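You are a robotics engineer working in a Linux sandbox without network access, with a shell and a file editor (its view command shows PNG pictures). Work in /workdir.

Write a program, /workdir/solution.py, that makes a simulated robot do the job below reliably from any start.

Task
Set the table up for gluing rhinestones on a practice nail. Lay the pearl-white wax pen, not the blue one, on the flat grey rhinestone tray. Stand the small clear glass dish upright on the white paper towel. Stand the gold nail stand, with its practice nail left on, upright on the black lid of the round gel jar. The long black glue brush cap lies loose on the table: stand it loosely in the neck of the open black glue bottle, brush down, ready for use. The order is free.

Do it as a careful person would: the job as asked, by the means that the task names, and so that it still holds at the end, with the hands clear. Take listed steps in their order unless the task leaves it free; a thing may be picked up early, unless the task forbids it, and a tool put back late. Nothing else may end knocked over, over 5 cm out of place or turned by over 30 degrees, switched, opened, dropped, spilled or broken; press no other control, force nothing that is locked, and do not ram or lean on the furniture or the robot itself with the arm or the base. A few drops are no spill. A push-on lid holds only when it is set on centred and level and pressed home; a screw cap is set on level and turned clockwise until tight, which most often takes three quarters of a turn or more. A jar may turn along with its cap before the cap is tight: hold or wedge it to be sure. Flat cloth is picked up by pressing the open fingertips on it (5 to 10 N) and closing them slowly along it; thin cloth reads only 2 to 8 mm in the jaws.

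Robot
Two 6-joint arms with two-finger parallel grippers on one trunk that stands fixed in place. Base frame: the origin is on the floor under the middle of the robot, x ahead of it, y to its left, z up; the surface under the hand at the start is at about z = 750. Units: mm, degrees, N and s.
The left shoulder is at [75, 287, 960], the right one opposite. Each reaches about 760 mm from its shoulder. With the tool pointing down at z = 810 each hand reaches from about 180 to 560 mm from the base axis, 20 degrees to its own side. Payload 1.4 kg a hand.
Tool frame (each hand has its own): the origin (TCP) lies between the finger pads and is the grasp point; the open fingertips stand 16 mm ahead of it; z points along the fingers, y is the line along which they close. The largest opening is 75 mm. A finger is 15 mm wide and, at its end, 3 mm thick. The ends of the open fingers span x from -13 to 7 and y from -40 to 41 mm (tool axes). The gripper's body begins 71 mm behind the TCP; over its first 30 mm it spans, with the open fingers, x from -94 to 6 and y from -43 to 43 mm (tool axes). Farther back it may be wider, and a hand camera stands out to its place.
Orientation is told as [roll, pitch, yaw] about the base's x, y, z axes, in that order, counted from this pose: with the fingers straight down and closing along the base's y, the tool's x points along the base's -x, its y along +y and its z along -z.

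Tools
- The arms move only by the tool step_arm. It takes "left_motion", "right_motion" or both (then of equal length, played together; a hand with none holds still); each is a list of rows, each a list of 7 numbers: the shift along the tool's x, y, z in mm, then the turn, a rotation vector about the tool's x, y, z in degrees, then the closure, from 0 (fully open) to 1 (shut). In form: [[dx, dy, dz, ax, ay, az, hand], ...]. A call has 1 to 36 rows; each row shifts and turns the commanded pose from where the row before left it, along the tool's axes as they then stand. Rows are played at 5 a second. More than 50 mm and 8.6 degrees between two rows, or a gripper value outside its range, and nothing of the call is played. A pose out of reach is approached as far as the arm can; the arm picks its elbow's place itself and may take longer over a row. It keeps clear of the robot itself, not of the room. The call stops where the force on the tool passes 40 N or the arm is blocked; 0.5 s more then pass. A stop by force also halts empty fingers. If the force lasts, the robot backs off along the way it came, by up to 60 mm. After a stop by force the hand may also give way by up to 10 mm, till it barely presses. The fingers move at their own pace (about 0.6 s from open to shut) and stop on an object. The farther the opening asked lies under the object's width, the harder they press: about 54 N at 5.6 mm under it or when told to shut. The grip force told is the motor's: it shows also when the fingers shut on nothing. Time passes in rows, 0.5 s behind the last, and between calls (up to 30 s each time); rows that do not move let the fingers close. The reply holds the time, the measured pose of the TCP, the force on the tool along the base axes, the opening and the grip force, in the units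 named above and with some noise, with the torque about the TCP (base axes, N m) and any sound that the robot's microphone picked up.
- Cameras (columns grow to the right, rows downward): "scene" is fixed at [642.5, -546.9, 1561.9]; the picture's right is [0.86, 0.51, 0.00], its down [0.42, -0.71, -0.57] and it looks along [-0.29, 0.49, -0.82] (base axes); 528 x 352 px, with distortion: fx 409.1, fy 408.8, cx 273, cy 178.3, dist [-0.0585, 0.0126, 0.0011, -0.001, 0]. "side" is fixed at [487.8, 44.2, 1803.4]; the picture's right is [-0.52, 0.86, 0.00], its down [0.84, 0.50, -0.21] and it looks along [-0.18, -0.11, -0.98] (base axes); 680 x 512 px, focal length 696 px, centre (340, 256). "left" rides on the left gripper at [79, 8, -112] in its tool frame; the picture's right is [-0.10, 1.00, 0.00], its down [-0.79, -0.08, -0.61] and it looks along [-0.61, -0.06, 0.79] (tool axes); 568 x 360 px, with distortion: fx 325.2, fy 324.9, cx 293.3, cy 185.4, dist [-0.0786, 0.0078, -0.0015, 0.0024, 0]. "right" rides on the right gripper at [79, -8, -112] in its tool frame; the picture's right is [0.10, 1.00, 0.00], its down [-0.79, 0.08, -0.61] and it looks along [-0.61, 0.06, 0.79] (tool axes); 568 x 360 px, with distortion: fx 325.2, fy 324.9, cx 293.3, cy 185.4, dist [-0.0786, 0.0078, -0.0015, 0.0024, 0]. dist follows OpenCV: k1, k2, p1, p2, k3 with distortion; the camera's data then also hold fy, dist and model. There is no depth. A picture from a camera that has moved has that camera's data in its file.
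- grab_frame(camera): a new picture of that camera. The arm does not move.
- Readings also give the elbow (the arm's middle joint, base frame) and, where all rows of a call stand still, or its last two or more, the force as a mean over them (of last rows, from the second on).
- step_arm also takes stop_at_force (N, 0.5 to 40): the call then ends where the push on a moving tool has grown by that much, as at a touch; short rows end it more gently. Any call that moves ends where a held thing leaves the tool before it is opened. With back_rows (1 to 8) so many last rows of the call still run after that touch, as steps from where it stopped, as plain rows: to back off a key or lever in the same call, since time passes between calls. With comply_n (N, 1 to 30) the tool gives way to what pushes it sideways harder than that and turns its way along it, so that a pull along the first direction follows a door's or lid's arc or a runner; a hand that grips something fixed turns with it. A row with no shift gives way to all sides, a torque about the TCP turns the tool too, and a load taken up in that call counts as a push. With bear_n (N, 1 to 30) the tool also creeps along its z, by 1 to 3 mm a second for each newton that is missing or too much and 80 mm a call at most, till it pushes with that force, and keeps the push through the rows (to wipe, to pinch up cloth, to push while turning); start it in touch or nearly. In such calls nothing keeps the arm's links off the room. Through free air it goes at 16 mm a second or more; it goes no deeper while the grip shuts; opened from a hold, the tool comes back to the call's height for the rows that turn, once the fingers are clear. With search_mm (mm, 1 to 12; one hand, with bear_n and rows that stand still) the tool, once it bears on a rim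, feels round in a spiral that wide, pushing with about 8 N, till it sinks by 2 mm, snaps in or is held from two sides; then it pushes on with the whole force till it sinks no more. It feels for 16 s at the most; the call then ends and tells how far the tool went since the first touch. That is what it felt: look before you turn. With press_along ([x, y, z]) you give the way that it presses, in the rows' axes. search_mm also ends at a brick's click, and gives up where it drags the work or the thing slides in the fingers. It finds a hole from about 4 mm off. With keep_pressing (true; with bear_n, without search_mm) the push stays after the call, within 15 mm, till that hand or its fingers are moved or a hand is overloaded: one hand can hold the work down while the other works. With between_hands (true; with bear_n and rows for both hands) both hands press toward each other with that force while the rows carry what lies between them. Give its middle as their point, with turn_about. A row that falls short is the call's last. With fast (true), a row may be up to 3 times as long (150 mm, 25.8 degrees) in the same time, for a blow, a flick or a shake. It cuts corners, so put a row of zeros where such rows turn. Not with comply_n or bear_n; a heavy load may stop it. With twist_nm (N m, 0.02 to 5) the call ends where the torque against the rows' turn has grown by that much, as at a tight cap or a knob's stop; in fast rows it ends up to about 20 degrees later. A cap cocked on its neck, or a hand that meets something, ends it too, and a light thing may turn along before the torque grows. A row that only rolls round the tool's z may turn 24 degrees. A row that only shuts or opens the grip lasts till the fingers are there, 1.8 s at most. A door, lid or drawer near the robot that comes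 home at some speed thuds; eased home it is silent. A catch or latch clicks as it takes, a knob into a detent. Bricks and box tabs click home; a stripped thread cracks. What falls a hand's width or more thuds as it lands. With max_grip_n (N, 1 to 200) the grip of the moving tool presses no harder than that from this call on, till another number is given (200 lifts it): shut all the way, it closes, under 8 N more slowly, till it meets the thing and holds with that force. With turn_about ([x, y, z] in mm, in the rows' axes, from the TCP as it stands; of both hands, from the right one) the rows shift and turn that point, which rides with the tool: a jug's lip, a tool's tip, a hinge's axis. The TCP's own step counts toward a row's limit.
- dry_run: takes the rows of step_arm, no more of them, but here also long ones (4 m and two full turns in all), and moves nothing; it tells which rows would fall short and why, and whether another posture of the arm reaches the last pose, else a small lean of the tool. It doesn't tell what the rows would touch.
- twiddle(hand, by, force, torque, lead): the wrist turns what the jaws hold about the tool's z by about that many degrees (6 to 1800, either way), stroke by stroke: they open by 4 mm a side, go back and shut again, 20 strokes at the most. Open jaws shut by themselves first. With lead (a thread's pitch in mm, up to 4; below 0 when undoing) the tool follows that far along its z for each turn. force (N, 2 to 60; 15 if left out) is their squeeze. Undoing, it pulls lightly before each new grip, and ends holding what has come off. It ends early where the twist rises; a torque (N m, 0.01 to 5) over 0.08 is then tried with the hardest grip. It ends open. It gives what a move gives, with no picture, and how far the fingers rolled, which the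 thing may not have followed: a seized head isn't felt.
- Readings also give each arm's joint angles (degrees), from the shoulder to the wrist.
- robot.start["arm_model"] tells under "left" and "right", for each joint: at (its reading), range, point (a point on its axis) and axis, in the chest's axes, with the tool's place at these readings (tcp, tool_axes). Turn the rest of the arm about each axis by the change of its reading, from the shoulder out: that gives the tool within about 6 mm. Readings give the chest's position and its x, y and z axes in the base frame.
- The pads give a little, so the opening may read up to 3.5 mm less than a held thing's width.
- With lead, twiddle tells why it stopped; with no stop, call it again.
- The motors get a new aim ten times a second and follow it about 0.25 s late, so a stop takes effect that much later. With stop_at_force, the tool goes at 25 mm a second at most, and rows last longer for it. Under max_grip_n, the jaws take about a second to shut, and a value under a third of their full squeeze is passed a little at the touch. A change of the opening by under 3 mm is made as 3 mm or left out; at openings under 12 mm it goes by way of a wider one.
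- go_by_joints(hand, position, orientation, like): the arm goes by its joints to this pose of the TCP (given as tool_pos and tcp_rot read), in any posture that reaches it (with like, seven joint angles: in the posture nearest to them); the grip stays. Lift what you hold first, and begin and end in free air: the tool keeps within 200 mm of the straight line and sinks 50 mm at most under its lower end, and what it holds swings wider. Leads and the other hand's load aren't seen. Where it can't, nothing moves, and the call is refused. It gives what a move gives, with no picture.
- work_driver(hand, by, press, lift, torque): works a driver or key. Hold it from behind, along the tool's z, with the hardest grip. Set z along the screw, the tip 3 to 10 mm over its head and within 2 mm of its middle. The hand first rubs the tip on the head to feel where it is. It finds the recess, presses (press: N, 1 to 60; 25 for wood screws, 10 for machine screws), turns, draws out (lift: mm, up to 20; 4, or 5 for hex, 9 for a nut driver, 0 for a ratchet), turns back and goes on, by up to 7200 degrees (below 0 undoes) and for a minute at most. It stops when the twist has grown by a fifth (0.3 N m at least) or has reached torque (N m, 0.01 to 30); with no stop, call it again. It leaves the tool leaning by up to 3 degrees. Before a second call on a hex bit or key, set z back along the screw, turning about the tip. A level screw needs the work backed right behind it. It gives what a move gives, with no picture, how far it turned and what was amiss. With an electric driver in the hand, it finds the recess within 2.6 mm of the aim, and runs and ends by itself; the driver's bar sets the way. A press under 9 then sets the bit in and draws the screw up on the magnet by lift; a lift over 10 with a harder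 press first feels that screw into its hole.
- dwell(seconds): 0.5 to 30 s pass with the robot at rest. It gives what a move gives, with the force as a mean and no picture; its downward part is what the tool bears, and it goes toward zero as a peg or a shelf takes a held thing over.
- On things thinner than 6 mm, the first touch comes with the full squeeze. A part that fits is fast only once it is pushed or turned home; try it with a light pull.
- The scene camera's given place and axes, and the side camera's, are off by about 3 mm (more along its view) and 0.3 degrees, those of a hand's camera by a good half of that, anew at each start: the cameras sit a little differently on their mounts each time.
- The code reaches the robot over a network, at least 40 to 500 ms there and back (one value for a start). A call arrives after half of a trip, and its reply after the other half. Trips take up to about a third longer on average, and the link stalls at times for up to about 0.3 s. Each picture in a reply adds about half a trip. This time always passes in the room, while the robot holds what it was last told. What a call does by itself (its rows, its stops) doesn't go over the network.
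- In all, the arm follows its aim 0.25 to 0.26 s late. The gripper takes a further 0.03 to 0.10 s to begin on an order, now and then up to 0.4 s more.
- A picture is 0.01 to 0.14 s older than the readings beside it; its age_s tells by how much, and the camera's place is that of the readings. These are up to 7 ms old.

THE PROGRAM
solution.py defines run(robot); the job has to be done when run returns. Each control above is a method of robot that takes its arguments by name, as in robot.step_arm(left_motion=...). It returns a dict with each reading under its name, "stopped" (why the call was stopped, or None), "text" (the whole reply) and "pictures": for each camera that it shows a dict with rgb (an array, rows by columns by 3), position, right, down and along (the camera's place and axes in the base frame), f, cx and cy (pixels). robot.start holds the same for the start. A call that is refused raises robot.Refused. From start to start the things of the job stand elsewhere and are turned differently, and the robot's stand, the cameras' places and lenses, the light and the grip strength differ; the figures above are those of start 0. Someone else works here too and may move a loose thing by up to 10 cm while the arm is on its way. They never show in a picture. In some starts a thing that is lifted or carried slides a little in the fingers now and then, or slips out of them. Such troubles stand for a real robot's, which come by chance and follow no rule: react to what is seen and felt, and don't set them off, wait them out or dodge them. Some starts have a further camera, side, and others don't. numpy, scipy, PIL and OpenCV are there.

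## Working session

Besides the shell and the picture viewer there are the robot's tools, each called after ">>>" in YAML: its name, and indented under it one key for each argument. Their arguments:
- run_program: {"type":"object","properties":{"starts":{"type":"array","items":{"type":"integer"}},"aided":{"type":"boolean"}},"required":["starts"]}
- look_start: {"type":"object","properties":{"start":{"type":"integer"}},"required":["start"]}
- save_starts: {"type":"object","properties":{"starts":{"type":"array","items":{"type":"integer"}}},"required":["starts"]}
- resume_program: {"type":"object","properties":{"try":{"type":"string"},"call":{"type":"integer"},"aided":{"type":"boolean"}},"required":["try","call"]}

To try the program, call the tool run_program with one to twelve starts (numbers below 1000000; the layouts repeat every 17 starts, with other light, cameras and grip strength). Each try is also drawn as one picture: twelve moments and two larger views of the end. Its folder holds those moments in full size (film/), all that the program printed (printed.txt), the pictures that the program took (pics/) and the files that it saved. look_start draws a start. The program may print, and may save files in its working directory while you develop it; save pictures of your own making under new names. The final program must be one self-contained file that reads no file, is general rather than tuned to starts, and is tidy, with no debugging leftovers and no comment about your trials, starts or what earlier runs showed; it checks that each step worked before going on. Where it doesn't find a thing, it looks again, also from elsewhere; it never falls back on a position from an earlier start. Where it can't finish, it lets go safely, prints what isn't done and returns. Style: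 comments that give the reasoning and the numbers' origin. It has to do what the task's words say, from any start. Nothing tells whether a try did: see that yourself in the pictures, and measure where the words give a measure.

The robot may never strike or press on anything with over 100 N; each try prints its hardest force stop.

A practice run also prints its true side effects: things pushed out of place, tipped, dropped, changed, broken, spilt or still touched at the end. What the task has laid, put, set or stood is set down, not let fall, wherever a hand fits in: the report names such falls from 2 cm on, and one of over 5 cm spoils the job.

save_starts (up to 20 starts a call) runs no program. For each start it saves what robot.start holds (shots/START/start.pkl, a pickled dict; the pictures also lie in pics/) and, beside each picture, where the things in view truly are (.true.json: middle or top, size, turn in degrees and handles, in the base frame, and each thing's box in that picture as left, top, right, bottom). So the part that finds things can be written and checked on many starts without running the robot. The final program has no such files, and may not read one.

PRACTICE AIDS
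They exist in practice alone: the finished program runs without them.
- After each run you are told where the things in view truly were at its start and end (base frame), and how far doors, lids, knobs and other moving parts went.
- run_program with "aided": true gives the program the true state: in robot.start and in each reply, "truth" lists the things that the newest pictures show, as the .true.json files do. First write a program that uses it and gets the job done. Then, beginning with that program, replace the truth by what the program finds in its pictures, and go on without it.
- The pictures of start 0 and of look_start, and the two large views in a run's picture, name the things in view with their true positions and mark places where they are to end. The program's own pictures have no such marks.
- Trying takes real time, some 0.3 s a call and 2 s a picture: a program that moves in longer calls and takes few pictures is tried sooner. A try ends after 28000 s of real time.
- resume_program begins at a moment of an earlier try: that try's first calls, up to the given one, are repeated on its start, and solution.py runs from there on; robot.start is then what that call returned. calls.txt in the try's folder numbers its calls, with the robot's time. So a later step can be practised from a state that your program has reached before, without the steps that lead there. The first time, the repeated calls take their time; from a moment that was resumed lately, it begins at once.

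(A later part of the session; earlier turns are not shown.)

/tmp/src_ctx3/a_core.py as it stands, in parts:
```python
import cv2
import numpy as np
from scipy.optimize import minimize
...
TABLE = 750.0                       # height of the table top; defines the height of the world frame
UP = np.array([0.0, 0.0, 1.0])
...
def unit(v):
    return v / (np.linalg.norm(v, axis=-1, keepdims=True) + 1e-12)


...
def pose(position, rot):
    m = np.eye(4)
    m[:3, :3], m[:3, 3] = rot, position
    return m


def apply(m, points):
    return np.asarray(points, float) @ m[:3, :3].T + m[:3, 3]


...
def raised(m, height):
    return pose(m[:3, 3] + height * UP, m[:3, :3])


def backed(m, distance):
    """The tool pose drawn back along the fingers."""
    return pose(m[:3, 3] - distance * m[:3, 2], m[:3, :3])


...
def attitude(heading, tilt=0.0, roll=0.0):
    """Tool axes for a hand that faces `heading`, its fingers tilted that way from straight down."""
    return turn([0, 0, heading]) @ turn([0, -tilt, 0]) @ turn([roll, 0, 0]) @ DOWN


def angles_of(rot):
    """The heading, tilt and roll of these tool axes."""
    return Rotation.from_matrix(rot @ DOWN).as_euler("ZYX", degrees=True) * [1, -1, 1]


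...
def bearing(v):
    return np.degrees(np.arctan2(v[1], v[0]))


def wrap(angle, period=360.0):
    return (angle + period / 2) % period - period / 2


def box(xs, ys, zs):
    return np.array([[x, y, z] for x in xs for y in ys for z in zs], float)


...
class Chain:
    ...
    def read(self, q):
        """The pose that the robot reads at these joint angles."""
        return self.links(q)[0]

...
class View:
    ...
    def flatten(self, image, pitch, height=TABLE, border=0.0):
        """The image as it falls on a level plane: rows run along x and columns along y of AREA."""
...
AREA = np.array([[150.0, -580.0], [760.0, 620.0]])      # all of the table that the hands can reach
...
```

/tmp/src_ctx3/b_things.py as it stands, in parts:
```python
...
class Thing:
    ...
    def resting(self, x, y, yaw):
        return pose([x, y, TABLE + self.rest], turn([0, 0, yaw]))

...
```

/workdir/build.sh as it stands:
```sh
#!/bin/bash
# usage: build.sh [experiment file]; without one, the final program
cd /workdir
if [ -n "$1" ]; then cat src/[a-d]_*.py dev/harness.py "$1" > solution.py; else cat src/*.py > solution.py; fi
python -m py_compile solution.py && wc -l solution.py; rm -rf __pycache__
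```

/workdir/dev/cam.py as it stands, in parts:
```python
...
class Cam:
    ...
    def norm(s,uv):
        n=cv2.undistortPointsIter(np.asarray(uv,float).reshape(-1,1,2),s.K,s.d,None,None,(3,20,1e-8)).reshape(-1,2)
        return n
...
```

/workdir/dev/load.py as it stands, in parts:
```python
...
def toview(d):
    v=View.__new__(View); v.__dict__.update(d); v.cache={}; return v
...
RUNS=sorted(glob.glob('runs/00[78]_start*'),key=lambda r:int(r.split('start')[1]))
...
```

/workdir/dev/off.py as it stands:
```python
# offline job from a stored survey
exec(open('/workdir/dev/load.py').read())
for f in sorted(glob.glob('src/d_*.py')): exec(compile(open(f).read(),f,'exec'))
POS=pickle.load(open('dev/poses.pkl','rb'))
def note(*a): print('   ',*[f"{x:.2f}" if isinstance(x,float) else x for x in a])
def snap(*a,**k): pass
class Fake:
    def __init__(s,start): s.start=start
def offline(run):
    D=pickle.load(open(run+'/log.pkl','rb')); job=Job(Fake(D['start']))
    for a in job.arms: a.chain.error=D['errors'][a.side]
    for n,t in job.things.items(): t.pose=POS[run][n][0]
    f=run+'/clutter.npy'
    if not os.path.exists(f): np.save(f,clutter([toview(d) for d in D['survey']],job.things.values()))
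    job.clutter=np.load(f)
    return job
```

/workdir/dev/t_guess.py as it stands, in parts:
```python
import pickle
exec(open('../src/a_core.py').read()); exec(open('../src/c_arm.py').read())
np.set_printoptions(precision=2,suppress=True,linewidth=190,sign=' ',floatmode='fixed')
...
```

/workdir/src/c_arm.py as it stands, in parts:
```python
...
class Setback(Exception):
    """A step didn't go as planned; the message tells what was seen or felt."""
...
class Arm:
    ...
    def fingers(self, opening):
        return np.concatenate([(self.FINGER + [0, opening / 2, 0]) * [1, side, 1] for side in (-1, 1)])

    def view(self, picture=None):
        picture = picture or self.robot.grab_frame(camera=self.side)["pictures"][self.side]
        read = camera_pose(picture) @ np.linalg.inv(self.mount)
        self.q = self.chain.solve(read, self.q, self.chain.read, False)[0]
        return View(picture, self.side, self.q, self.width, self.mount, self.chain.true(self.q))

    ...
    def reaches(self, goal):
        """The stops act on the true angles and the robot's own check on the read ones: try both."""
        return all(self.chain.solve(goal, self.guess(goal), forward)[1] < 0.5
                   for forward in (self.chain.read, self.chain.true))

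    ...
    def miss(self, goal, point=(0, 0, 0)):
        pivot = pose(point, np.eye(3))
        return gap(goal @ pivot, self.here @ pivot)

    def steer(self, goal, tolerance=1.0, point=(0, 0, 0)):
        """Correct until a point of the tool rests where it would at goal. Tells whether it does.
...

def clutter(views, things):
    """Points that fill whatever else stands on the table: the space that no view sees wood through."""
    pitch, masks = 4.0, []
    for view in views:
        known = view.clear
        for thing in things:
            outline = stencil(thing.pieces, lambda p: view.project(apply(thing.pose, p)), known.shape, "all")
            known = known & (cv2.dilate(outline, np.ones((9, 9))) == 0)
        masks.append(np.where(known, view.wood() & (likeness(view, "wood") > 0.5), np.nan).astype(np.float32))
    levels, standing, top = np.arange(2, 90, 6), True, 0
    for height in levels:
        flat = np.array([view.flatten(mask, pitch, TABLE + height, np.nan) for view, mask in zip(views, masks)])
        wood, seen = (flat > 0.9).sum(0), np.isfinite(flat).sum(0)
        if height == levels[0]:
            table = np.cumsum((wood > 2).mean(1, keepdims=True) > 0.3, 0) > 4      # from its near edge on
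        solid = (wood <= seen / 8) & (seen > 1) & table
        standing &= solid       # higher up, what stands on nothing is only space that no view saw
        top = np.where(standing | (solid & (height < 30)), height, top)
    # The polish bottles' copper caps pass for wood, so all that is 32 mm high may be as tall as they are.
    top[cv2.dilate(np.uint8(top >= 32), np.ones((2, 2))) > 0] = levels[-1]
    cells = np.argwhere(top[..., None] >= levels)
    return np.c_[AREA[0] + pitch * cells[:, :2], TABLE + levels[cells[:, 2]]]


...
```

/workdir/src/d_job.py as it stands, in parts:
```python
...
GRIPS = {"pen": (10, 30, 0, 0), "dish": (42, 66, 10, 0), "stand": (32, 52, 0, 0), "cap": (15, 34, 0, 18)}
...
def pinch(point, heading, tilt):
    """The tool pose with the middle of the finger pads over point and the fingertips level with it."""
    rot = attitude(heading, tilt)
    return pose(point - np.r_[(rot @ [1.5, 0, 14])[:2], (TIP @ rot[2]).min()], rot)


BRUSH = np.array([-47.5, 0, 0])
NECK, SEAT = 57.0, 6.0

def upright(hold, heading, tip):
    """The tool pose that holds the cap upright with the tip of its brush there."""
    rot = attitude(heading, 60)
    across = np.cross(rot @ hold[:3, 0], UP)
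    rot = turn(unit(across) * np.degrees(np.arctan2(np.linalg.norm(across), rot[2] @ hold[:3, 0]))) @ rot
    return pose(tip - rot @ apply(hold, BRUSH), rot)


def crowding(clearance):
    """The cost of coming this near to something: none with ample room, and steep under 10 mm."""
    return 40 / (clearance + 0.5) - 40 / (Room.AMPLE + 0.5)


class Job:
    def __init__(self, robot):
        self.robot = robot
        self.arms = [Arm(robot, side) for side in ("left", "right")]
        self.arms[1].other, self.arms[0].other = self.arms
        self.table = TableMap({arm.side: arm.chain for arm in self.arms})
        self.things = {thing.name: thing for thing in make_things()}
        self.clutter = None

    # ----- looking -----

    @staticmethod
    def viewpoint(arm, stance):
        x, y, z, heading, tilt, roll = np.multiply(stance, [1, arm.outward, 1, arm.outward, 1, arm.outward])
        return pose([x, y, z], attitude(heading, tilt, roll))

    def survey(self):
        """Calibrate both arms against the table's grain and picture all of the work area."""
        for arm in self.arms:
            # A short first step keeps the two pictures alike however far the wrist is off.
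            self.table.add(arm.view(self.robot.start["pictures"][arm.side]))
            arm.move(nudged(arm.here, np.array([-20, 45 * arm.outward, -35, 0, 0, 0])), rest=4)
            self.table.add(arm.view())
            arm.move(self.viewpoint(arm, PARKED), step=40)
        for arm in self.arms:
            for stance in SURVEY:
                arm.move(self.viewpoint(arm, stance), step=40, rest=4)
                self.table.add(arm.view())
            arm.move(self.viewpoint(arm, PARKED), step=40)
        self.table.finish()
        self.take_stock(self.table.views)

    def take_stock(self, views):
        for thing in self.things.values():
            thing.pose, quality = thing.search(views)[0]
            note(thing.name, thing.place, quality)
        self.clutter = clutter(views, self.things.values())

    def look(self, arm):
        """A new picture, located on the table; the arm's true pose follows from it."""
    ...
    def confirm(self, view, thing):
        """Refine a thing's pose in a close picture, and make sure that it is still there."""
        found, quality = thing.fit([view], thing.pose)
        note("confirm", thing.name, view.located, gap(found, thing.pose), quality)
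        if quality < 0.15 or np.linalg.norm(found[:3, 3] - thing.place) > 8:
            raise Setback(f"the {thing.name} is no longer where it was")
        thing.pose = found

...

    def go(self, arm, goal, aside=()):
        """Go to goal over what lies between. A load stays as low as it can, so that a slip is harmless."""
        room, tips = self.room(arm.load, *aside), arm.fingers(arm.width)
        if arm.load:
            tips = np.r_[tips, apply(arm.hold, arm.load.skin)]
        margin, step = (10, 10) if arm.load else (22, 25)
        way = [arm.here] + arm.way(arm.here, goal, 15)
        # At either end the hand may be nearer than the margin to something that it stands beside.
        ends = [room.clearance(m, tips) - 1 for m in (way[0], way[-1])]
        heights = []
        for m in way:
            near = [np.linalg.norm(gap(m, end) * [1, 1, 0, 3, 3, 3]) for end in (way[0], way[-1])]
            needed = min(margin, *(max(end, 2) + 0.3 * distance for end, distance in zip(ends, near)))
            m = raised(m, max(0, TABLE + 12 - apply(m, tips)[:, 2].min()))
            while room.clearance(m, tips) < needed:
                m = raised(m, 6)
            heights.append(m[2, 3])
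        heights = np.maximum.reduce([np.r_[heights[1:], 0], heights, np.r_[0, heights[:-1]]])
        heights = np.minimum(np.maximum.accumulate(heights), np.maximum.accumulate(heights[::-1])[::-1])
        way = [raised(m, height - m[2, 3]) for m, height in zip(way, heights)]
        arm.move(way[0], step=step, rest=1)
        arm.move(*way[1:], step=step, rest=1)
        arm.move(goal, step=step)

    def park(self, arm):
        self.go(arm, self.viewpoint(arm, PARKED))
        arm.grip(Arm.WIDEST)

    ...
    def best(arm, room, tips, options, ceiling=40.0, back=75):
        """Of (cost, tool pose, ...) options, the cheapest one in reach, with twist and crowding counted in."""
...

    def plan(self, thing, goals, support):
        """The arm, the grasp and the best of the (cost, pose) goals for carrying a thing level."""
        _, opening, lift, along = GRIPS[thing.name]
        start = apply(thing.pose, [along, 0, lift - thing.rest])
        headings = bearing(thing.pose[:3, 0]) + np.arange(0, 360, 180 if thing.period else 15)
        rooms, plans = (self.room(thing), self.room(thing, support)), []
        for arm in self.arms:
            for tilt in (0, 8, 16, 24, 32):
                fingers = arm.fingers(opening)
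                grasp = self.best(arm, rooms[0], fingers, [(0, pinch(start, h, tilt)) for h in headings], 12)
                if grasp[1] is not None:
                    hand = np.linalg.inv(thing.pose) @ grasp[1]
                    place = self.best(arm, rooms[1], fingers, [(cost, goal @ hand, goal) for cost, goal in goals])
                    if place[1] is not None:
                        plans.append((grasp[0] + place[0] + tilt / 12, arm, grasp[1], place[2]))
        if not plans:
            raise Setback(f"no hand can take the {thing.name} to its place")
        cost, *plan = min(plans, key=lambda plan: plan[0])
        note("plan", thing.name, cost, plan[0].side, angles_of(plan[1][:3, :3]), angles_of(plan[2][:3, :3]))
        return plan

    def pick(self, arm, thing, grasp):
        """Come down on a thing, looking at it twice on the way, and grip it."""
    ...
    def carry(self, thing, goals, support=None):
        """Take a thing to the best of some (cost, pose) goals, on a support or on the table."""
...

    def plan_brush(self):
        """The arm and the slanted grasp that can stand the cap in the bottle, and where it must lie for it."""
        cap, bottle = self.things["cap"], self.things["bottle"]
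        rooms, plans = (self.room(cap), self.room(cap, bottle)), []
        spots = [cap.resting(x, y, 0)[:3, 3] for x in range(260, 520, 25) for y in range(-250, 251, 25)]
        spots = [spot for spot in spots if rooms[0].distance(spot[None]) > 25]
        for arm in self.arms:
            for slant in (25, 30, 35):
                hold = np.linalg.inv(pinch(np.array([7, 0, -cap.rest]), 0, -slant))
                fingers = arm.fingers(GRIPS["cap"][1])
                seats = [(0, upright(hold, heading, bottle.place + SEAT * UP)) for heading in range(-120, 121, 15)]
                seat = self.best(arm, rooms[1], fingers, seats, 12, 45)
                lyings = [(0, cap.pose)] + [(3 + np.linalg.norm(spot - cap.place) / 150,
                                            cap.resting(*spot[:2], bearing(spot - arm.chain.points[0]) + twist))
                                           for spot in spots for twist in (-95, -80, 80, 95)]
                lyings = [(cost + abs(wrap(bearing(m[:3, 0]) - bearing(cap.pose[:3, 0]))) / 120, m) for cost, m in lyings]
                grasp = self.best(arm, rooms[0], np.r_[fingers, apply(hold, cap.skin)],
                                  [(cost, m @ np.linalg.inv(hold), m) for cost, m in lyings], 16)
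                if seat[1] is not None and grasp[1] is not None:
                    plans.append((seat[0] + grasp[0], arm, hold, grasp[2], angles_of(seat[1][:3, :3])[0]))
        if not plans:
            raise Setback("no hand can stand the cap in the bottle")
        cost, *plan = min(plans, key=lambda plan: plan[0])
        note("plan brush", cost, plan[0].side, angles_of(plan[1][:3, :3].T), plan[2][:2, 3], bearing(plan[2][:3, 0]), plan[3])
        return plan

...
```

```bash
cd /workdir && python - <<'EOF'
s=open('src/a_core.py').read()
s=s.replace("import cv2\n","import heapq\nfrom itertools import islice\n\nimport cv2\n",1)
open('src/a_core.py','w').write(s)
s=open('src/d_job.py').read()
a=s.index('    @staticmethod\n    def best(')
b=s.index('    def plan(self, thing, goals')
s=s[:a]+'''    @staticmethod
    def ranked(arm, room, tips, options, ceiling, back=75):
        """Of (cost, tool pose, ...) options, those in reach, cheapest first, twist and crowding counted in."""
        queue = []
        for index, (cost, tool, *_) in enumerate(options):
            twist = abs(wrap(angles_of(tool[:3, :3])[0] - bearing(tool[:3, 3] - arm.chain.points[0])))
            if twist < 112:
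                heapq.heappush(queue, (cost + (twist / 90) ** 2, False, index))
        while queue and queue[0][0] < ceiling:      # the slow checks are made only when an option is next
            cost, weighed, index = heapq.heappop(queue)
            tool = options[index][1]
            if not weighed:
                clearance = min(room.clearance(m, tips) for m in (tool, backed(tool, min(back, 30))))
                heapq.heappush(queue, (cost + crowding(clearance), True, index))
            elif all(arm.reaches(m) for m in (tool, raised(tool, 45), backed(tool, back))):
                yield cost, *options[index][1:]

'''+s[b:]
s=s.replace('''                grasp = self.best(arm, rooms[0], fingers, [(0, pinch(start, h, tilt)) for h in headings], 12)
                if grasp[1] is not None:
                    hand = np.linalg.inv(thing.pose) @ grasp[1]
                    place = self.best(arm, rooms[1], fingers, [(cost, goal @ hand, goal) for cost, goal in goals])
                    if place[1] is not None:
                        plans.append((grasp[0] + place[0] + tilt / 12, arm, grasp[1], place[2]))
''','''                grasps = [(tilt / 12, pinch(start, heading, tilt)) for heading in headings]
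                for cost, grasp in islice(self.ranked(arm, rooms[0], fingers, grasps, 15), 1):
                    places = [(cost + extra, goal @ np.linalg.inv(thing.pose) @ grasp, goal) for extra, goal in goals]
                    plans += [(total, arm, grasp, goal)
                              for total, _, goal in islice(self.ranked(arm, rooms[1], fingers, places, 50), 1)]
''')
a=s.index('    def plan_brush(')
s=s[:a]+'''    def seat(self, arm, hold):
        """The cost and the heading of the best way for the arm to stand the cap in the bottle."""
        cap, bottle = self.things["cap"], self.things["bottle"]
        seats = [(0, upright(hold, heading, bottle.place + SEAT * UP), heading) for heading in range(-120, 121, 15)]
        for cost, _, heading in self.ranked(arm, self.room(cap, bottle), arm.fingers(GRIPS["cap"][1]), seats, 12, 45):
            return cost, heading
        return np.inf, None

    def slanted(self, lyings):
        """The best few (cost, arm, pose) of the (cost, pose) ways for the cap to lie, for a slanted grasp."""
        cap, found = self.things["cap"], []
        for arm in self.arms:
            tips = np.r_[arm.fingers(GRIPS["cap"][1]), apply(SLANTED, cap.skin)]
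            base = self.seat(arm, SLANTED)[0]
            grasps = [(base + cost, m @ np.linalg.inv(SLANTED), m) for cost, m in lyings]
            found += [(cost, arm, m) for cost, _, m in islice(self.ranked(arm, self.room(cap), tips, grasps, 20), 6)]
        return sorted(found, key=lambda option: option[0])

    def lyings(self):
        """Free spots for the cap, across the line from either arm, where its wrist can slant sideways."""
        cap, room, found = self.things["cap"], self.room(self.things["cap"]), []
        for spot in box(range(260, 520, 25), range(-250, 251, 25), [TABLE + cap.rest]):
            if room.distance(spot[None]) > 25:
                for arm in self.arms:
                    for twist in (-95, -80, 80, 95):
                        yaw = bearing(spot - arm.chain.points[0]) + twist
                        cost = np.linalg.norm(spot - cap.place) / 150 + abs(wrap(yaw - bearing(cap.pose[:3, 0]))) / 120
                        found.append((cost, cap.resting(*spot[:2], yaw)))
        return found

    def lookout(self, arm, hands, heading):
        """A pose near that heading from which the arm's camera sees the bottle's neck past the other hand."""
        cap, bottle = self.things["cap"], self.things["bottle"]
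        neck = bottle.place + NECK * UP
        sight, options = self.room(cap, bottle, extra=hands[-1]), []
        for turned in range(-45, 46, 15):
            for tilt in (20, 30, 40):
                for distance in (230, 250, 275, 300):
                    rot = attitude(heading + turned, tilt)
                    eye = neck - distance * rot @ unit(np.array([-0.48, 0, 0.88]))
                    if sight.distance(np.linspace(neck, eye, 40)) > 6:
                        options.append((distance / 60 + (turned / 25) ** 2, pose(eye - rot @ arm.mount[:3, 3], rot)))
        room = self.room(cap, extra=np.concatenate(hands))
        for cost, tool in self.ranked(arm, room, arm.fingers(Arm.WIDEST), options, 14, 0):
            note("lookout", heading, cost, angles_of(tool[:3, :3]), np.linalg.norm((tool @ arm.mount)[:3, 3] - neck), room.clearance(tool, arm.fingers(75)))
            return tool
        raise Setback("the other hand can't get a view of the bottle's neck")
'''
s=s.replace('''def upright(''','''SLANTED = np.linalg.inv(pinch(np.array([7, 0, -8.5]), 0, -30))


def upright(''')
open('src/d_job.py','w').write(s)
EOF
cat > dev/t_plan.py <<'EOF'
exec(open('/workdir/dev/off.py').read())
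for run in RUNS:
    job=offline(run); print(run[-2:],len(job.clutter)); t0=time.time(); T=job.things
    for n,s,h in (("pen", "tray", 8), ("dish", "towel", 1.5), ("stand", "jar", 45)):
        T[n].pose=T[s].pose@pose((h+T[n].rest)*UP,np.eye(3))
    try:
        o=job.slanted([(0,T['cap'].pose)])
        if not o:
            T['cap'].pose=job.plan(T['cap'],[(c,m) for c,_,m in job.slanted(job.lyings())],None)[2]
            o=job.slanted([(0,T['cap'].pose)])
        t1=time.time()
        c,arm,_=o[0]; cost,heading=job.seat(arm,SLANTED); note('holder',arm.side,c,cost,heading,T['cap'].place)
        pts=np.r_[Arm.TRUNK,arm.fingers(34)]
        hands=[apply(upright(SLANTED,heading,T['bottle'].place+h*UP),pts) for h in (6,36,66)]
        for d in (60,120): job.lookout(arm.other,hands,heading+d*arm.outward)
    except Setback as e: print(e)
    print('    time',round(t1-t0,1),round(time.time()-t1,1))
EOF
time python dev/t_plan.py
```

```text
17 121930
    plan cap 3.18 right [-1.32 16.00  0.00] [-164.64   -0.00 -180.00]
    holder right 0.24 0.22 30 [ 285.00 -175.00  758.50]
    lookout -30 4.95 [-45.00  40.00  -0.00] 275.00 30.00
    lookout -90 4.34 [-90.00  40.00  -0.00] 230.00 27.75
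    time 11.8 1.0
18 126834
    plan cap 4.21 right [-1.15 24.00  0.00] [-147.48   -0.00  180.00]
    holder left 1.08 0.22 -45 [ 335.00    0.00  758.50]
    lookout 15 4.95 [30.00 40.00 -0.00] 275.00 30.00
    lookout 75 4.37 [ 75.00  40.00   0.00] 230.00 25.54
    time 8.1 0.6
19 126345
    plan cap 3.04 right [-0.50 -0.00  0.00] [-143.41   -0.00 -180.00]
    holder left 1.49 0.23 -45 [260.00 -25.00 758.50]
    lookout 15 4.96 [30.00 40.00 -0.00] 275.00 30.00
    lookout 75 4.13 [ 75.00  40.00   0.00] 230.00 29.22
    time 12.3 0.7
20 124478
no hand can take the cap to its place
    time -1.0 9.6
21 117987
    plan cap 2.24 right [-2.67 -0.00  0.00] [-164.79   -0.00 -180.00]
    holder right 0.45 0.23 15 [ 260.00 -125.00  758.50]
    lookout -45 4.97 [-60.00  40.00   0.00] 275.00 30.00
    lookout -105 4.83 [-90.00  40.00  -0.00] 250.00 30.00
    time 8.6 1.1
22 114197
    plan cap 3.57 left [-1.49  8.00 -0.00] [151.33  -0.00 180.00]
    holder right 0.96 0.22 45 [260.00 -50.00 758.50]
    lookout -15 4.98 [-30.00  40.00   0.00] 275.00 30.00
    lookout -75 4.12 [-75.00  40.00  -0.00] 230.00 27.78
    time 14.9 0.6
23 117110
    plan cap 1.87 right [-0.85 -0.00  0.00] [-145.03   -0.00  180.00]
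    holder left 0.97 0.22 -45 [ 360.00    0.00  758.50]
    lookout 15 4.94 [30.00 40.00 -0.00] 275.00 30.00
    lookout 75 4.19 [ 75.00  40.00   0.00] 230.00 30.00
    time 9.4 0.7
24 122178
    plan cap 2.53 right [-0.43 -0.00  0.00] [-158.38   -0.00 -180.00]
    holder left 1.02 0.22 -45 [260.00 -25.00 758.50]
    lookout 15 4.95 [30.00 40.00 -0.00] 275.00 30.00
    lookout 75 4.12 [ 75.00  40.00   0.00] 230.00 30.00
    time 11.9 0.6
25 118266
    plan cap 2.28 right [-1.89 -0.00  0.00] [-149.74   -0.00  180.00]
    holder left 0.98 0.22 -45 [335.00 -25.00 758.50]
    lookout 15 4.95 [30.00 40.00 -0.00] 275.00 30.00
    lookout 75 4.33 [ 75.00  40.00   0.00] 230.00 29.19
    time 9.9 0.7
26 132815
    plan cap 3.47 right [-1.32  8.00  0.00] [-161.90   -0.00 -180.00]
    holder left 1.05 0.30 -15 [260.00 -75.00 758.50]
    lookout 45 5.02 [ 45.00  40.00   0.00] 300.00 30.00
    lookout 105 5.44 [105.00  30.00  -0.00] 275.00 30.00
    time 10.0 1.5
27 131708
    plan cap 3.07 right [-0.42 -0.00  0.00] [-157.29   -0.00 -180.00]
    holder left 1.72 0.35 -75 [285.00 -50.00 758.50]
    lookout -15 5.10 [  0.00  40.00   0.00] 275.00 30.00
    lookout 45 3.94 [ 45.00  40.00   0.00] 230.00 28.97
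    time 11.4 0.7
28 111749
    plan cap 2.63 right [-1.11  8.00  0.00] [-164.64   -0.00 -180.00]
    holder right 0.24 0.22 15 [ 285.00 -175.00  758.50]
    lookout -45 4.99 [-60.00  40.00   0.00] 275.00 30.00
    lookout -105 4.87 [-90.00  40.00  -0.00] 250.00 30.00
    time 9.8 1.0
29 139572
    plan cap 3.69 right [-0.99 -0.00  0.00] [-152.16   -0.00 -180.00]
    holder right 0.41 0.22 30 [ 260.00 -175.00  758.50]
    lookout -30 4.94 [-45.00  40.00  -0.00] 275.00 30.00
    lookout -90 4.27 [-90.00  40.00  -0.00] 230.00 27.06
    time 10.3 1.0
30 140386
    plan cap 8.81 right [-1.19 -0.00  0.00] [-164.80   -0.00 -180.00]
    holder right 0.32 0.24 15 [ 260.00 -125.00  758.50]
    lookout -45 5.00 [-60.00  40.00   0.00] 275.00 30.00
    lookout -105 4.90 [-90.00  40.00  -0.00] 250.00 30.00
    time 9.9 1.5
31 129859
    plan cap 3.48 right [-0.50 16.00  0.00] [-164.78   -0.00 -180.00]
    holder right 0.33 0.24 15 [ 260.00 -125.00  758.50]
    lookout -45 5.00 [-45.00  40.00  -0.00] 300.00 30.00
    lookout -105 4.94 [-90.00  40.00  -0.00] 250.00 30.00
    time 10.9 1.4
32 118385
    plan cap 3.15 left [-0.50  8.00 -0.00] [147.49  -0.00 180.00]
    holder right 0.99 0.24 15 [ 335.00    0.00  758.50]
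    lookout -45 5.02 [-45.00  40.00  -0.00] 300.00 30.00
    lookout -105 5.04 [-90.00  40.00  -0.00] 250.00 30.00
    time 10.8 1.2
33 134923
    plan cap 3.17 right [-0.79  8.00  0.00] [-151.03   -0.00 -180.00]
    holder right 0.25 0.24 15 [ 260.00 -150.00  758.50]
    lookout -45 5.00 [-45.00  40.00  -0.00] 300.00 30.00
    lookout -105 4.93 [-90.00  40.00  -0.00] 250.00 30.00
    time 9.9 1.3
real	3m20.847s
user	3m19.949s
sys	0m0.610s
```

```bash
cd /workdir && cat dev/v5.py; python dev/v5.py 20 30
```

```text
exec(open('/workdir/dev/off.py').read())
ims=[]
for run in [r for r in RUNS if r[-2:] in sys.argv[1:]]:
    job=offline(run); P=job.room().tree.data
    H=np.zeros(((AREA[1]-AREA[0])/4).astype(int)+2); c=((P[:,:2]-AREA[0])/4).round().astype(int); np.maximum.at(H,(c[:,0],c[:,1]),P[:,2]-745)
    ims.append(cv2.resize(cv2.applyColorMap((H*2.6).astype('u1'),cv2.COLORMAP_TURBO),None,fx=2.2,fy=2.2,interpolation=cv2.INTER_NEAREST))
mont(ims,2,'v/a.png')
```

View /workdir/v/a.png

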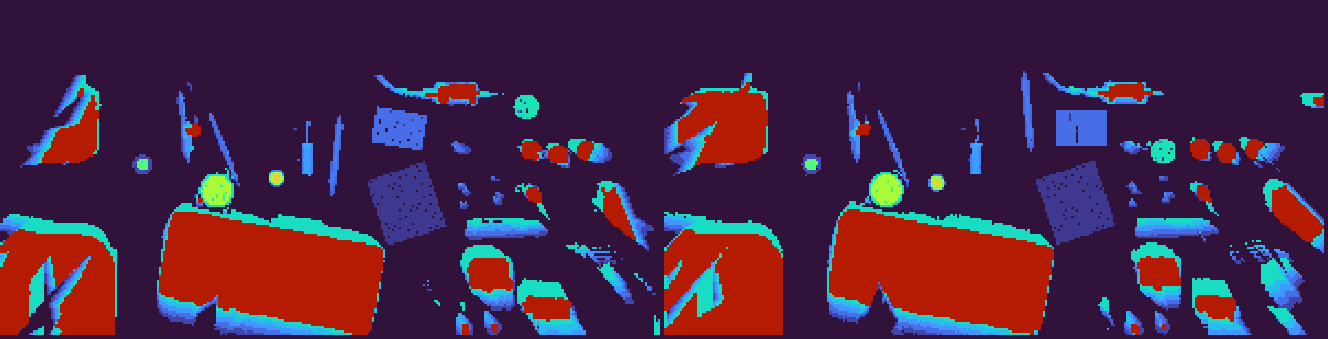

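```bash
cd /workdir && cat > dev/t2.py <<'EOF'
exec(open('/workdir/dev/off.py').read())
for run in [r for r in RUNS if r[-2:] in sys.argv[1:]]:
    job=offline(run); T=job.things; cap=T['cap']; room=job.room(cap)
    for along in (7,18):
      for tilt in (0,8,16,24):
        m=pinch(apply(cap.pose,[along,0,-8.5]),bearing(cap.pose[:3,0]),tilt)
        pts=apply(m,job.arms[0].fingers(34)); d,i=room.tree.query(pts); k=d.argmin()
        print(along,tilt,room.clearance(m,job.arms[0].fingers(34)),pts[k],room.tree.data[i[k]],[a.reaches(m) for a in job.arms])
EOF
python dev/t2.py 20 30
```

```text
7 0 2.9696483290003317 [435.50 -41.37 758.83] [438.00 -40.00 758.00] [True, True]
7 8 4.8754320071704225 [434.50 -41.35 761.11] [438.00 -40.00 758.00] [True, True]
7 16 6.797855541708022 [431.52 -41.28 759.61] [438.00 -40.00 758.00] [True, True]
7 24 8.156553610792198 [430.61 -41.25 761.21] [438.00 -40.00 758.00] [True, True]
18 0 1.7758116812104967 [437.50 -41.42 752.94] [438.00 -40.00 752.00] [False, True]
18 8 1.758366105517694 [437.53 -41.42 751.07] [438.00 -40.00 752.00] [True, True]
18 16 1.44759165985937 [437.78 -41.43 752.13] [438.00 -40.00 752.00] [True, True]
18 24 1.827327170838497 [437.95 -41.43 753.14] [438.00 -40.00 752.00] [True, True]
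7 0 8.733143354662253 [431.20 -31.86 755.89] [438.00 -28.00 752.00] [False, True]
7 8 10.150663348397785 [430.63 -31.85 757.83] [438.00 -28.00 752.00] [True, True]
7 16 11.319323212591502 [428.13 -31.80 756.05] [438.00 -28.00 752.00] [True, True]
7 24 12.217559236937506 [426.50 -31.76 753.66] [438.00 -28.00 752.00] [True, True]
18 0 4.417265157488866 [439.53 -32.03 752.94] [438.00 -28.00 752.00] [False, True]
18 8 4.138653162853887 [437.17 -31.99 751.25] [438.00 -28.00 752.00] [True, True]
18 16 4.065764442215716 [437.38 -31.99 752.48] [438.00 -28.00 752.00] [True, True]
18 24 4.35298563239281 [437.49 -31.99 753.66] [438.00 -28.00 752.00] [True, True]
```

```bash
cd /workdir && python - <<'EOF'
s=open('src/c_arm.py').read()
s=s.replace('''    # The polish bottles' copper''','''    _, blots, sizes, _ = cv2.connectedComponentsWithStats(np.uint8(top > 0))
    top[sizes[blots, cv2.CC_STAT_AREA] < 4] = 0         # specks of deep shadow
    top[~table[:, 0]] = levels[0]                       # nothing is to be laid over the table's edge
    # The polish bottles' copper''')
open('src/c_arm.py','w').write(s)
s=open('src/d_job.py').read()
a=s.index('    def lyings(self)')
b=s.index('    def lookout(')
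s=s[:a]+'''    def lyings(self):
        """Ways for the cap to lie on free spots of the table; the less it is moved, the cheaper."""
        cap, room = self.things["cap"], self.room(self.things["cap"])
        spots = [spot for spot in box(range(280, 520, 30), range(-240, 241, 30), [cap.place[2]])
                 if room.distance(spot[None]) > 25]
        return [(np.linalg.norm(spot - cap.place) / 100 + abs(wrap(yaw - bearing(cap.pose[:3, 0]))) / 120,
                 cap.resting(*spot[:2], yaw)) for spot in spots for yaw in range(-140, 141, 20)]

'''+s[b:]
open('src/d_job.py','w').write(s)
EOF
rm runs/*/clutter.npy; python dev/v5.py 20 30 17 22
cat > dev/e5.py <<'EOF'
def experiment(robot, keep):
    job = Job(robot); job.survey(); cap, bottle = job.things['cap'], job.things['bottle']
    o = job.slanted([(0, cap.pose)])
    if not o:
        arm = job.carry(cap, [(c, m) for c, _, m in job.slanted(job.lyings())])
        job.confirm(job.look(arm), cap)
        o = job.slanted([(0, cap.pose)])
        if o[0][1] is not arm: job.park(arm)
    arm = o[0][1]; heading = job.seat(arm, SLANTED)[1]; note('holder', arm.side, heading)
    job.pick(arm, cap, cap.pose @ np.linalg.inv(SLANTED))
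    job.look(arm)
    hover = upright(arm.hold, heading, bottle.place + (NECK + 14) * UP)
    job.go(arm, hover)
    tip = apply(arm.hold, BRUSH)
    arm.steer(raised(hover, -8), 1.0, tip)
    note('hover', arm.miss(raised(hover, -8), tip))
    pts = np.r_[Arm.TRUNK, arm.fingers(34)]
    hands = [apply(raised(hover, h), pts) for h in (-65, -35, -8)]
    job.look(arm)
    for d in (120, 60):
        tool = job.lookout(arm.other, hands, heading + d * arm.outward)
        job.go(arm.other, tool, extra=hands[-1])
        job.look(arm.other)
        job.look(arm)
    for c in ('scene', 'side'):
        if c in robot.start['pictures']: robot.grab_frame(camera=c)
EOF
python - <<'EOF'
s=open('/workdir/src/d_job.py').read()
s=s.replace('''    def go(self, arm, goal, aside=()):''','''    def go(self, arm, goal, extra=np.zeros((0, 3))):''').replace("self.room(arm.load, *aside)","self.room(arm.load, extra=extra)")
open('/workdir/src/d_job.py','w').write(s)
EOF
./build.sh dev/e5.py
```

```text
1201 solution.py
```

View /workdir/v/a.png

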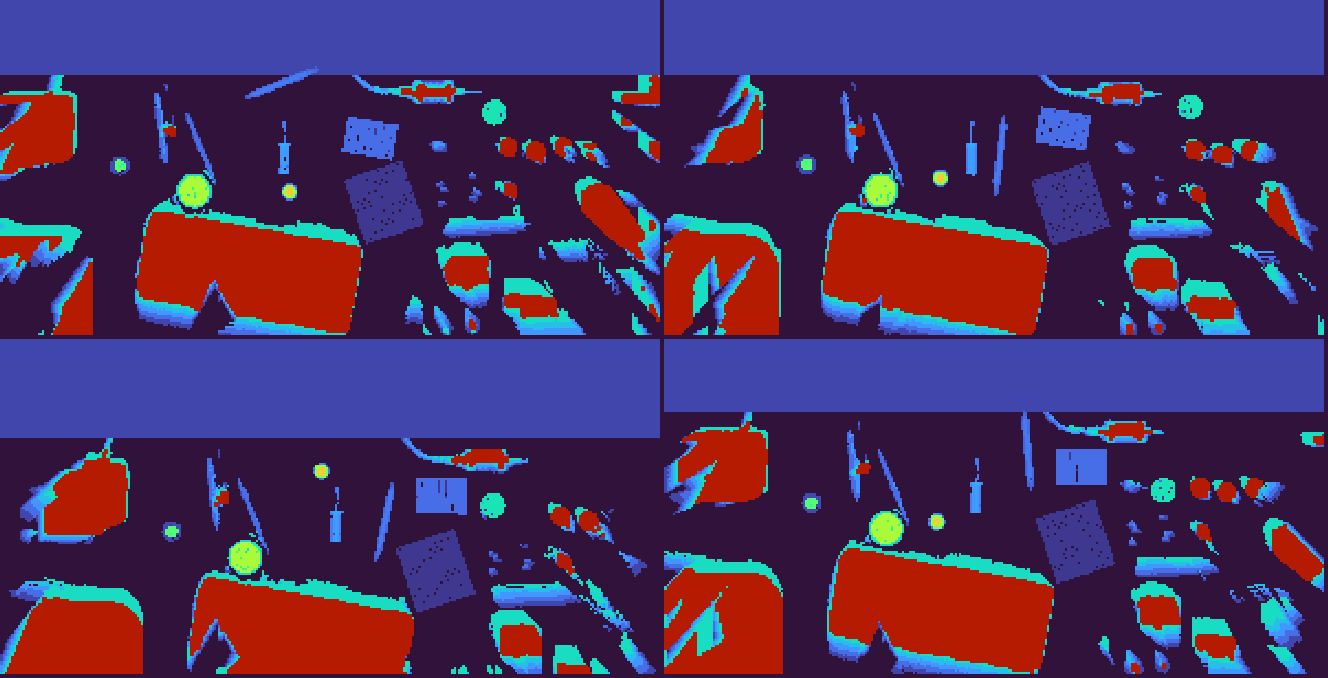

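```bash
cd /workdir && python - <<'EOF'
s=open('src/c_arm.py').read()
s=s.replace('''    top[~table[:, 0]] = levels[0]                       # nothing is to be laid over the table's edge
''','')
s=s.replace('''        if height == levels[0]:
            table = np.cumsum((wood > 2).mean(1, keepdims=True) > 0.3, 0) > 4      # from its near edge on
        solid = (wood <= seen / 8) & (seen > 1) & table
''','''        solid = (wood <= seen / 8) & (seen > 1)
        solid[:int((edge + 16 - AREA[0, 0]) / pitch)] = False
''')
s=s.replace('''def clutter(views, things):''','''def near_edge(views):
    """The x of the table's edge toward the robot: from there on, a third of each row is wood."""
    wood = sum(view.flatten(view.wood().astype(np.float32), 4.0) > 0.9 for view in views)
    return AREA[0, 0] + 4.0 * np.argmax((wood > 2).mean(1) > 0.3)


def clutter(views, things, edge):''')
open('src/c_arm.py','w').write(s)
s=open('src/d_job.py').read()
s=s.replace("self.clutter = clutter(views, self.things.values())","self.edge = near_edge(views)\n        self.clutter = clutter(views, self.things.values(), self.edge)")
s=s.replace("self.clutter = None","self.clutter = self.edge = None")
s=s.replace("box(range(280, 520, 30), range(-240, 241, 30), [cap.place[2]])","box(np.arange(self.edge + 55, 520, 25), range(-250, 251, 25), [cap.place[2]])")
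open('src/d_job.py','w').write(s)
s=open('dev/off.py').read()
s=s.replace("    if not os.path.exists(f): np.save(f,clutter([toview(d) for d in D['survey']],job.things.values()))","    V=[toview(d) for d in D['survey']]; job.edge=near_edge(V)\n    if not os.path.exists(f): np.save(f,clutter(V,job.things.values(),job.edge))")
open('dev/off.py','w').write(s)
s=open('dev/t_plan.py').read()
s=s.replace("len(job.clutter))","len(job.clutter),job.edge)")
open('dev/t_plan.py','w').write(s)
EOF
rm runs/*/clutter.npy; ./build.sh dev/e5.py; time python dev/t_plan.py | grep -v lookout
```

```text
1206 solution.py
17 121959 266.0
    plan cap 3.66 left [-1.32 16.00  0.00] [160.00  -0.00 180.00]
    holder right 0.60 0.22 30 [ 321.00 -100.00  758.50]
    time 18.9 0.9
18 126768 222.0
    plan cap 4.64 right [-1.15 24.00  0.00] [-140.00   -0.00 -180.00]
    holder left 1.28 0.22 -45 [ 327.00    0.00  758.50]
    time 14.8 0.9
19 126323 270.0
    plan cap 2.15 right [-0.50 -0.00  0.00] [-140.00   -0.00 -180.00]
    holder left 1.19 0.23 -45 [ 375.00    0.00  758.50]
    time 14.3 0.7
20 124435 270.0
    plan cap 3.52 right [-1.37 -0.00  0.00] [-140.00   -0.00 -180.00]
    holder left 1.09 0.22 -45 [375.00 -25.00 758.50]
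    time 23.2 0.7
21 117926 270.0
    plan cap 2.99 right [-2.67 -0.00  0.00] [-120.00   -0.00 -180.00]
    holder left 1.95 0.22 -45 [425.00 -75.00 758.50]
    time 12.3 0.9
22 114131 314.0
    plan cap 3.23 left [-1.49  8.00 -0.00] [120.00  -0.00 180.00]
    holder right 1.47 0.22 45 [ 444.00   50.00  758.50]
    time 21.1 0.7
23 117033 270.0
    plan cap 2.05 right [-0.85 -0.00  0.00] [-140.00   -0.00 -180.00]
    holder left 1.09 0.22 -45 [375.00 -25.00 758.50]
    time 14.1 0.7
24 122140 266.0
    plan cap 3.44 right [-0.43 -0.00  0.00] [-80.00  -0.00 180.00]
    holder right 0.67 0.22 30 [ 321.00 -100.00  758.50]
    time 13.8 0.7
25 118216 266.0
    plan cap 2.48 right [-1.89 -0.00  0.00] [-140.00   -0.00 -180.00]
    holder left 1.10 0.22 -45 [371.00 -25.00 758.50]
    time 17.2 0.5
26 132806 218.0
    plan cap 3.28 left [-1.32  8.00  0.00] [160.00  -0.00 180.00]
    holder right 1.01 0.27 15 [ 273.00   25.00  758.50]
    time 14.4 1.3
27 131659 270.0
    plan cap 2.63 right [-0.42 -0.00  0.00] [-140.00   -0.00 -180.00]
    holder left 1.23 0.22 -45 [350.00 -75.00 758.50]
    time 15.2 0.9
28 111724 314.0
    plan cap 3.51 right [-1.11  8.00  0.00] [-120.00   -0.00 -180.00]
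    holder left 1.61 0.22 -45 [419.00 -75.00 758.50]
    time 20.3 0.9
29 139513 262.0
    plan cap 3.62 right [-0.99 -0.00  0.00] [-140.00   -0.00 -180.00]
    holder left 1.20 0.22 -45 [367.00 -25.00 758.50]
    time 15.5 0.7
30 140355 262.0
    plan cap 2.41 right [-1.19 -0.00  0.00] [-120.00   -0.00 -180.00]
    holder left 1.47 0.22 -45 [417.00 -25.00 758.50]
    time 27.0 0.9
31 129794 266.0
    plan cap 4.06 right [-0.50 16.00  0.00] [-140.00   -0.00 -180.00]
    holder left 1.32 0.22 -45 [ 346.00    0.00  758.50]
    time 17.8 0.7
32 118336 318.0
    plan cap 3.73 left [-0.50  8.00 -0.00] [140.00  -0.00 180.00]
    holder right 1.45 0.24 15 [ 373.00    0.00  758.50]
    time 23.0 1.2
33 134894 266.0
    plan cap 3.56 right [-0.79  8.00  0.00] [-120.00   -0.00 -180.00]
    holder left 1.60 0.22 -45 [421.00 -25.00 758.50]
    time 29.8 1.0
real	6m2.610s
user	6m1.304s
sys	0m1.279s
```

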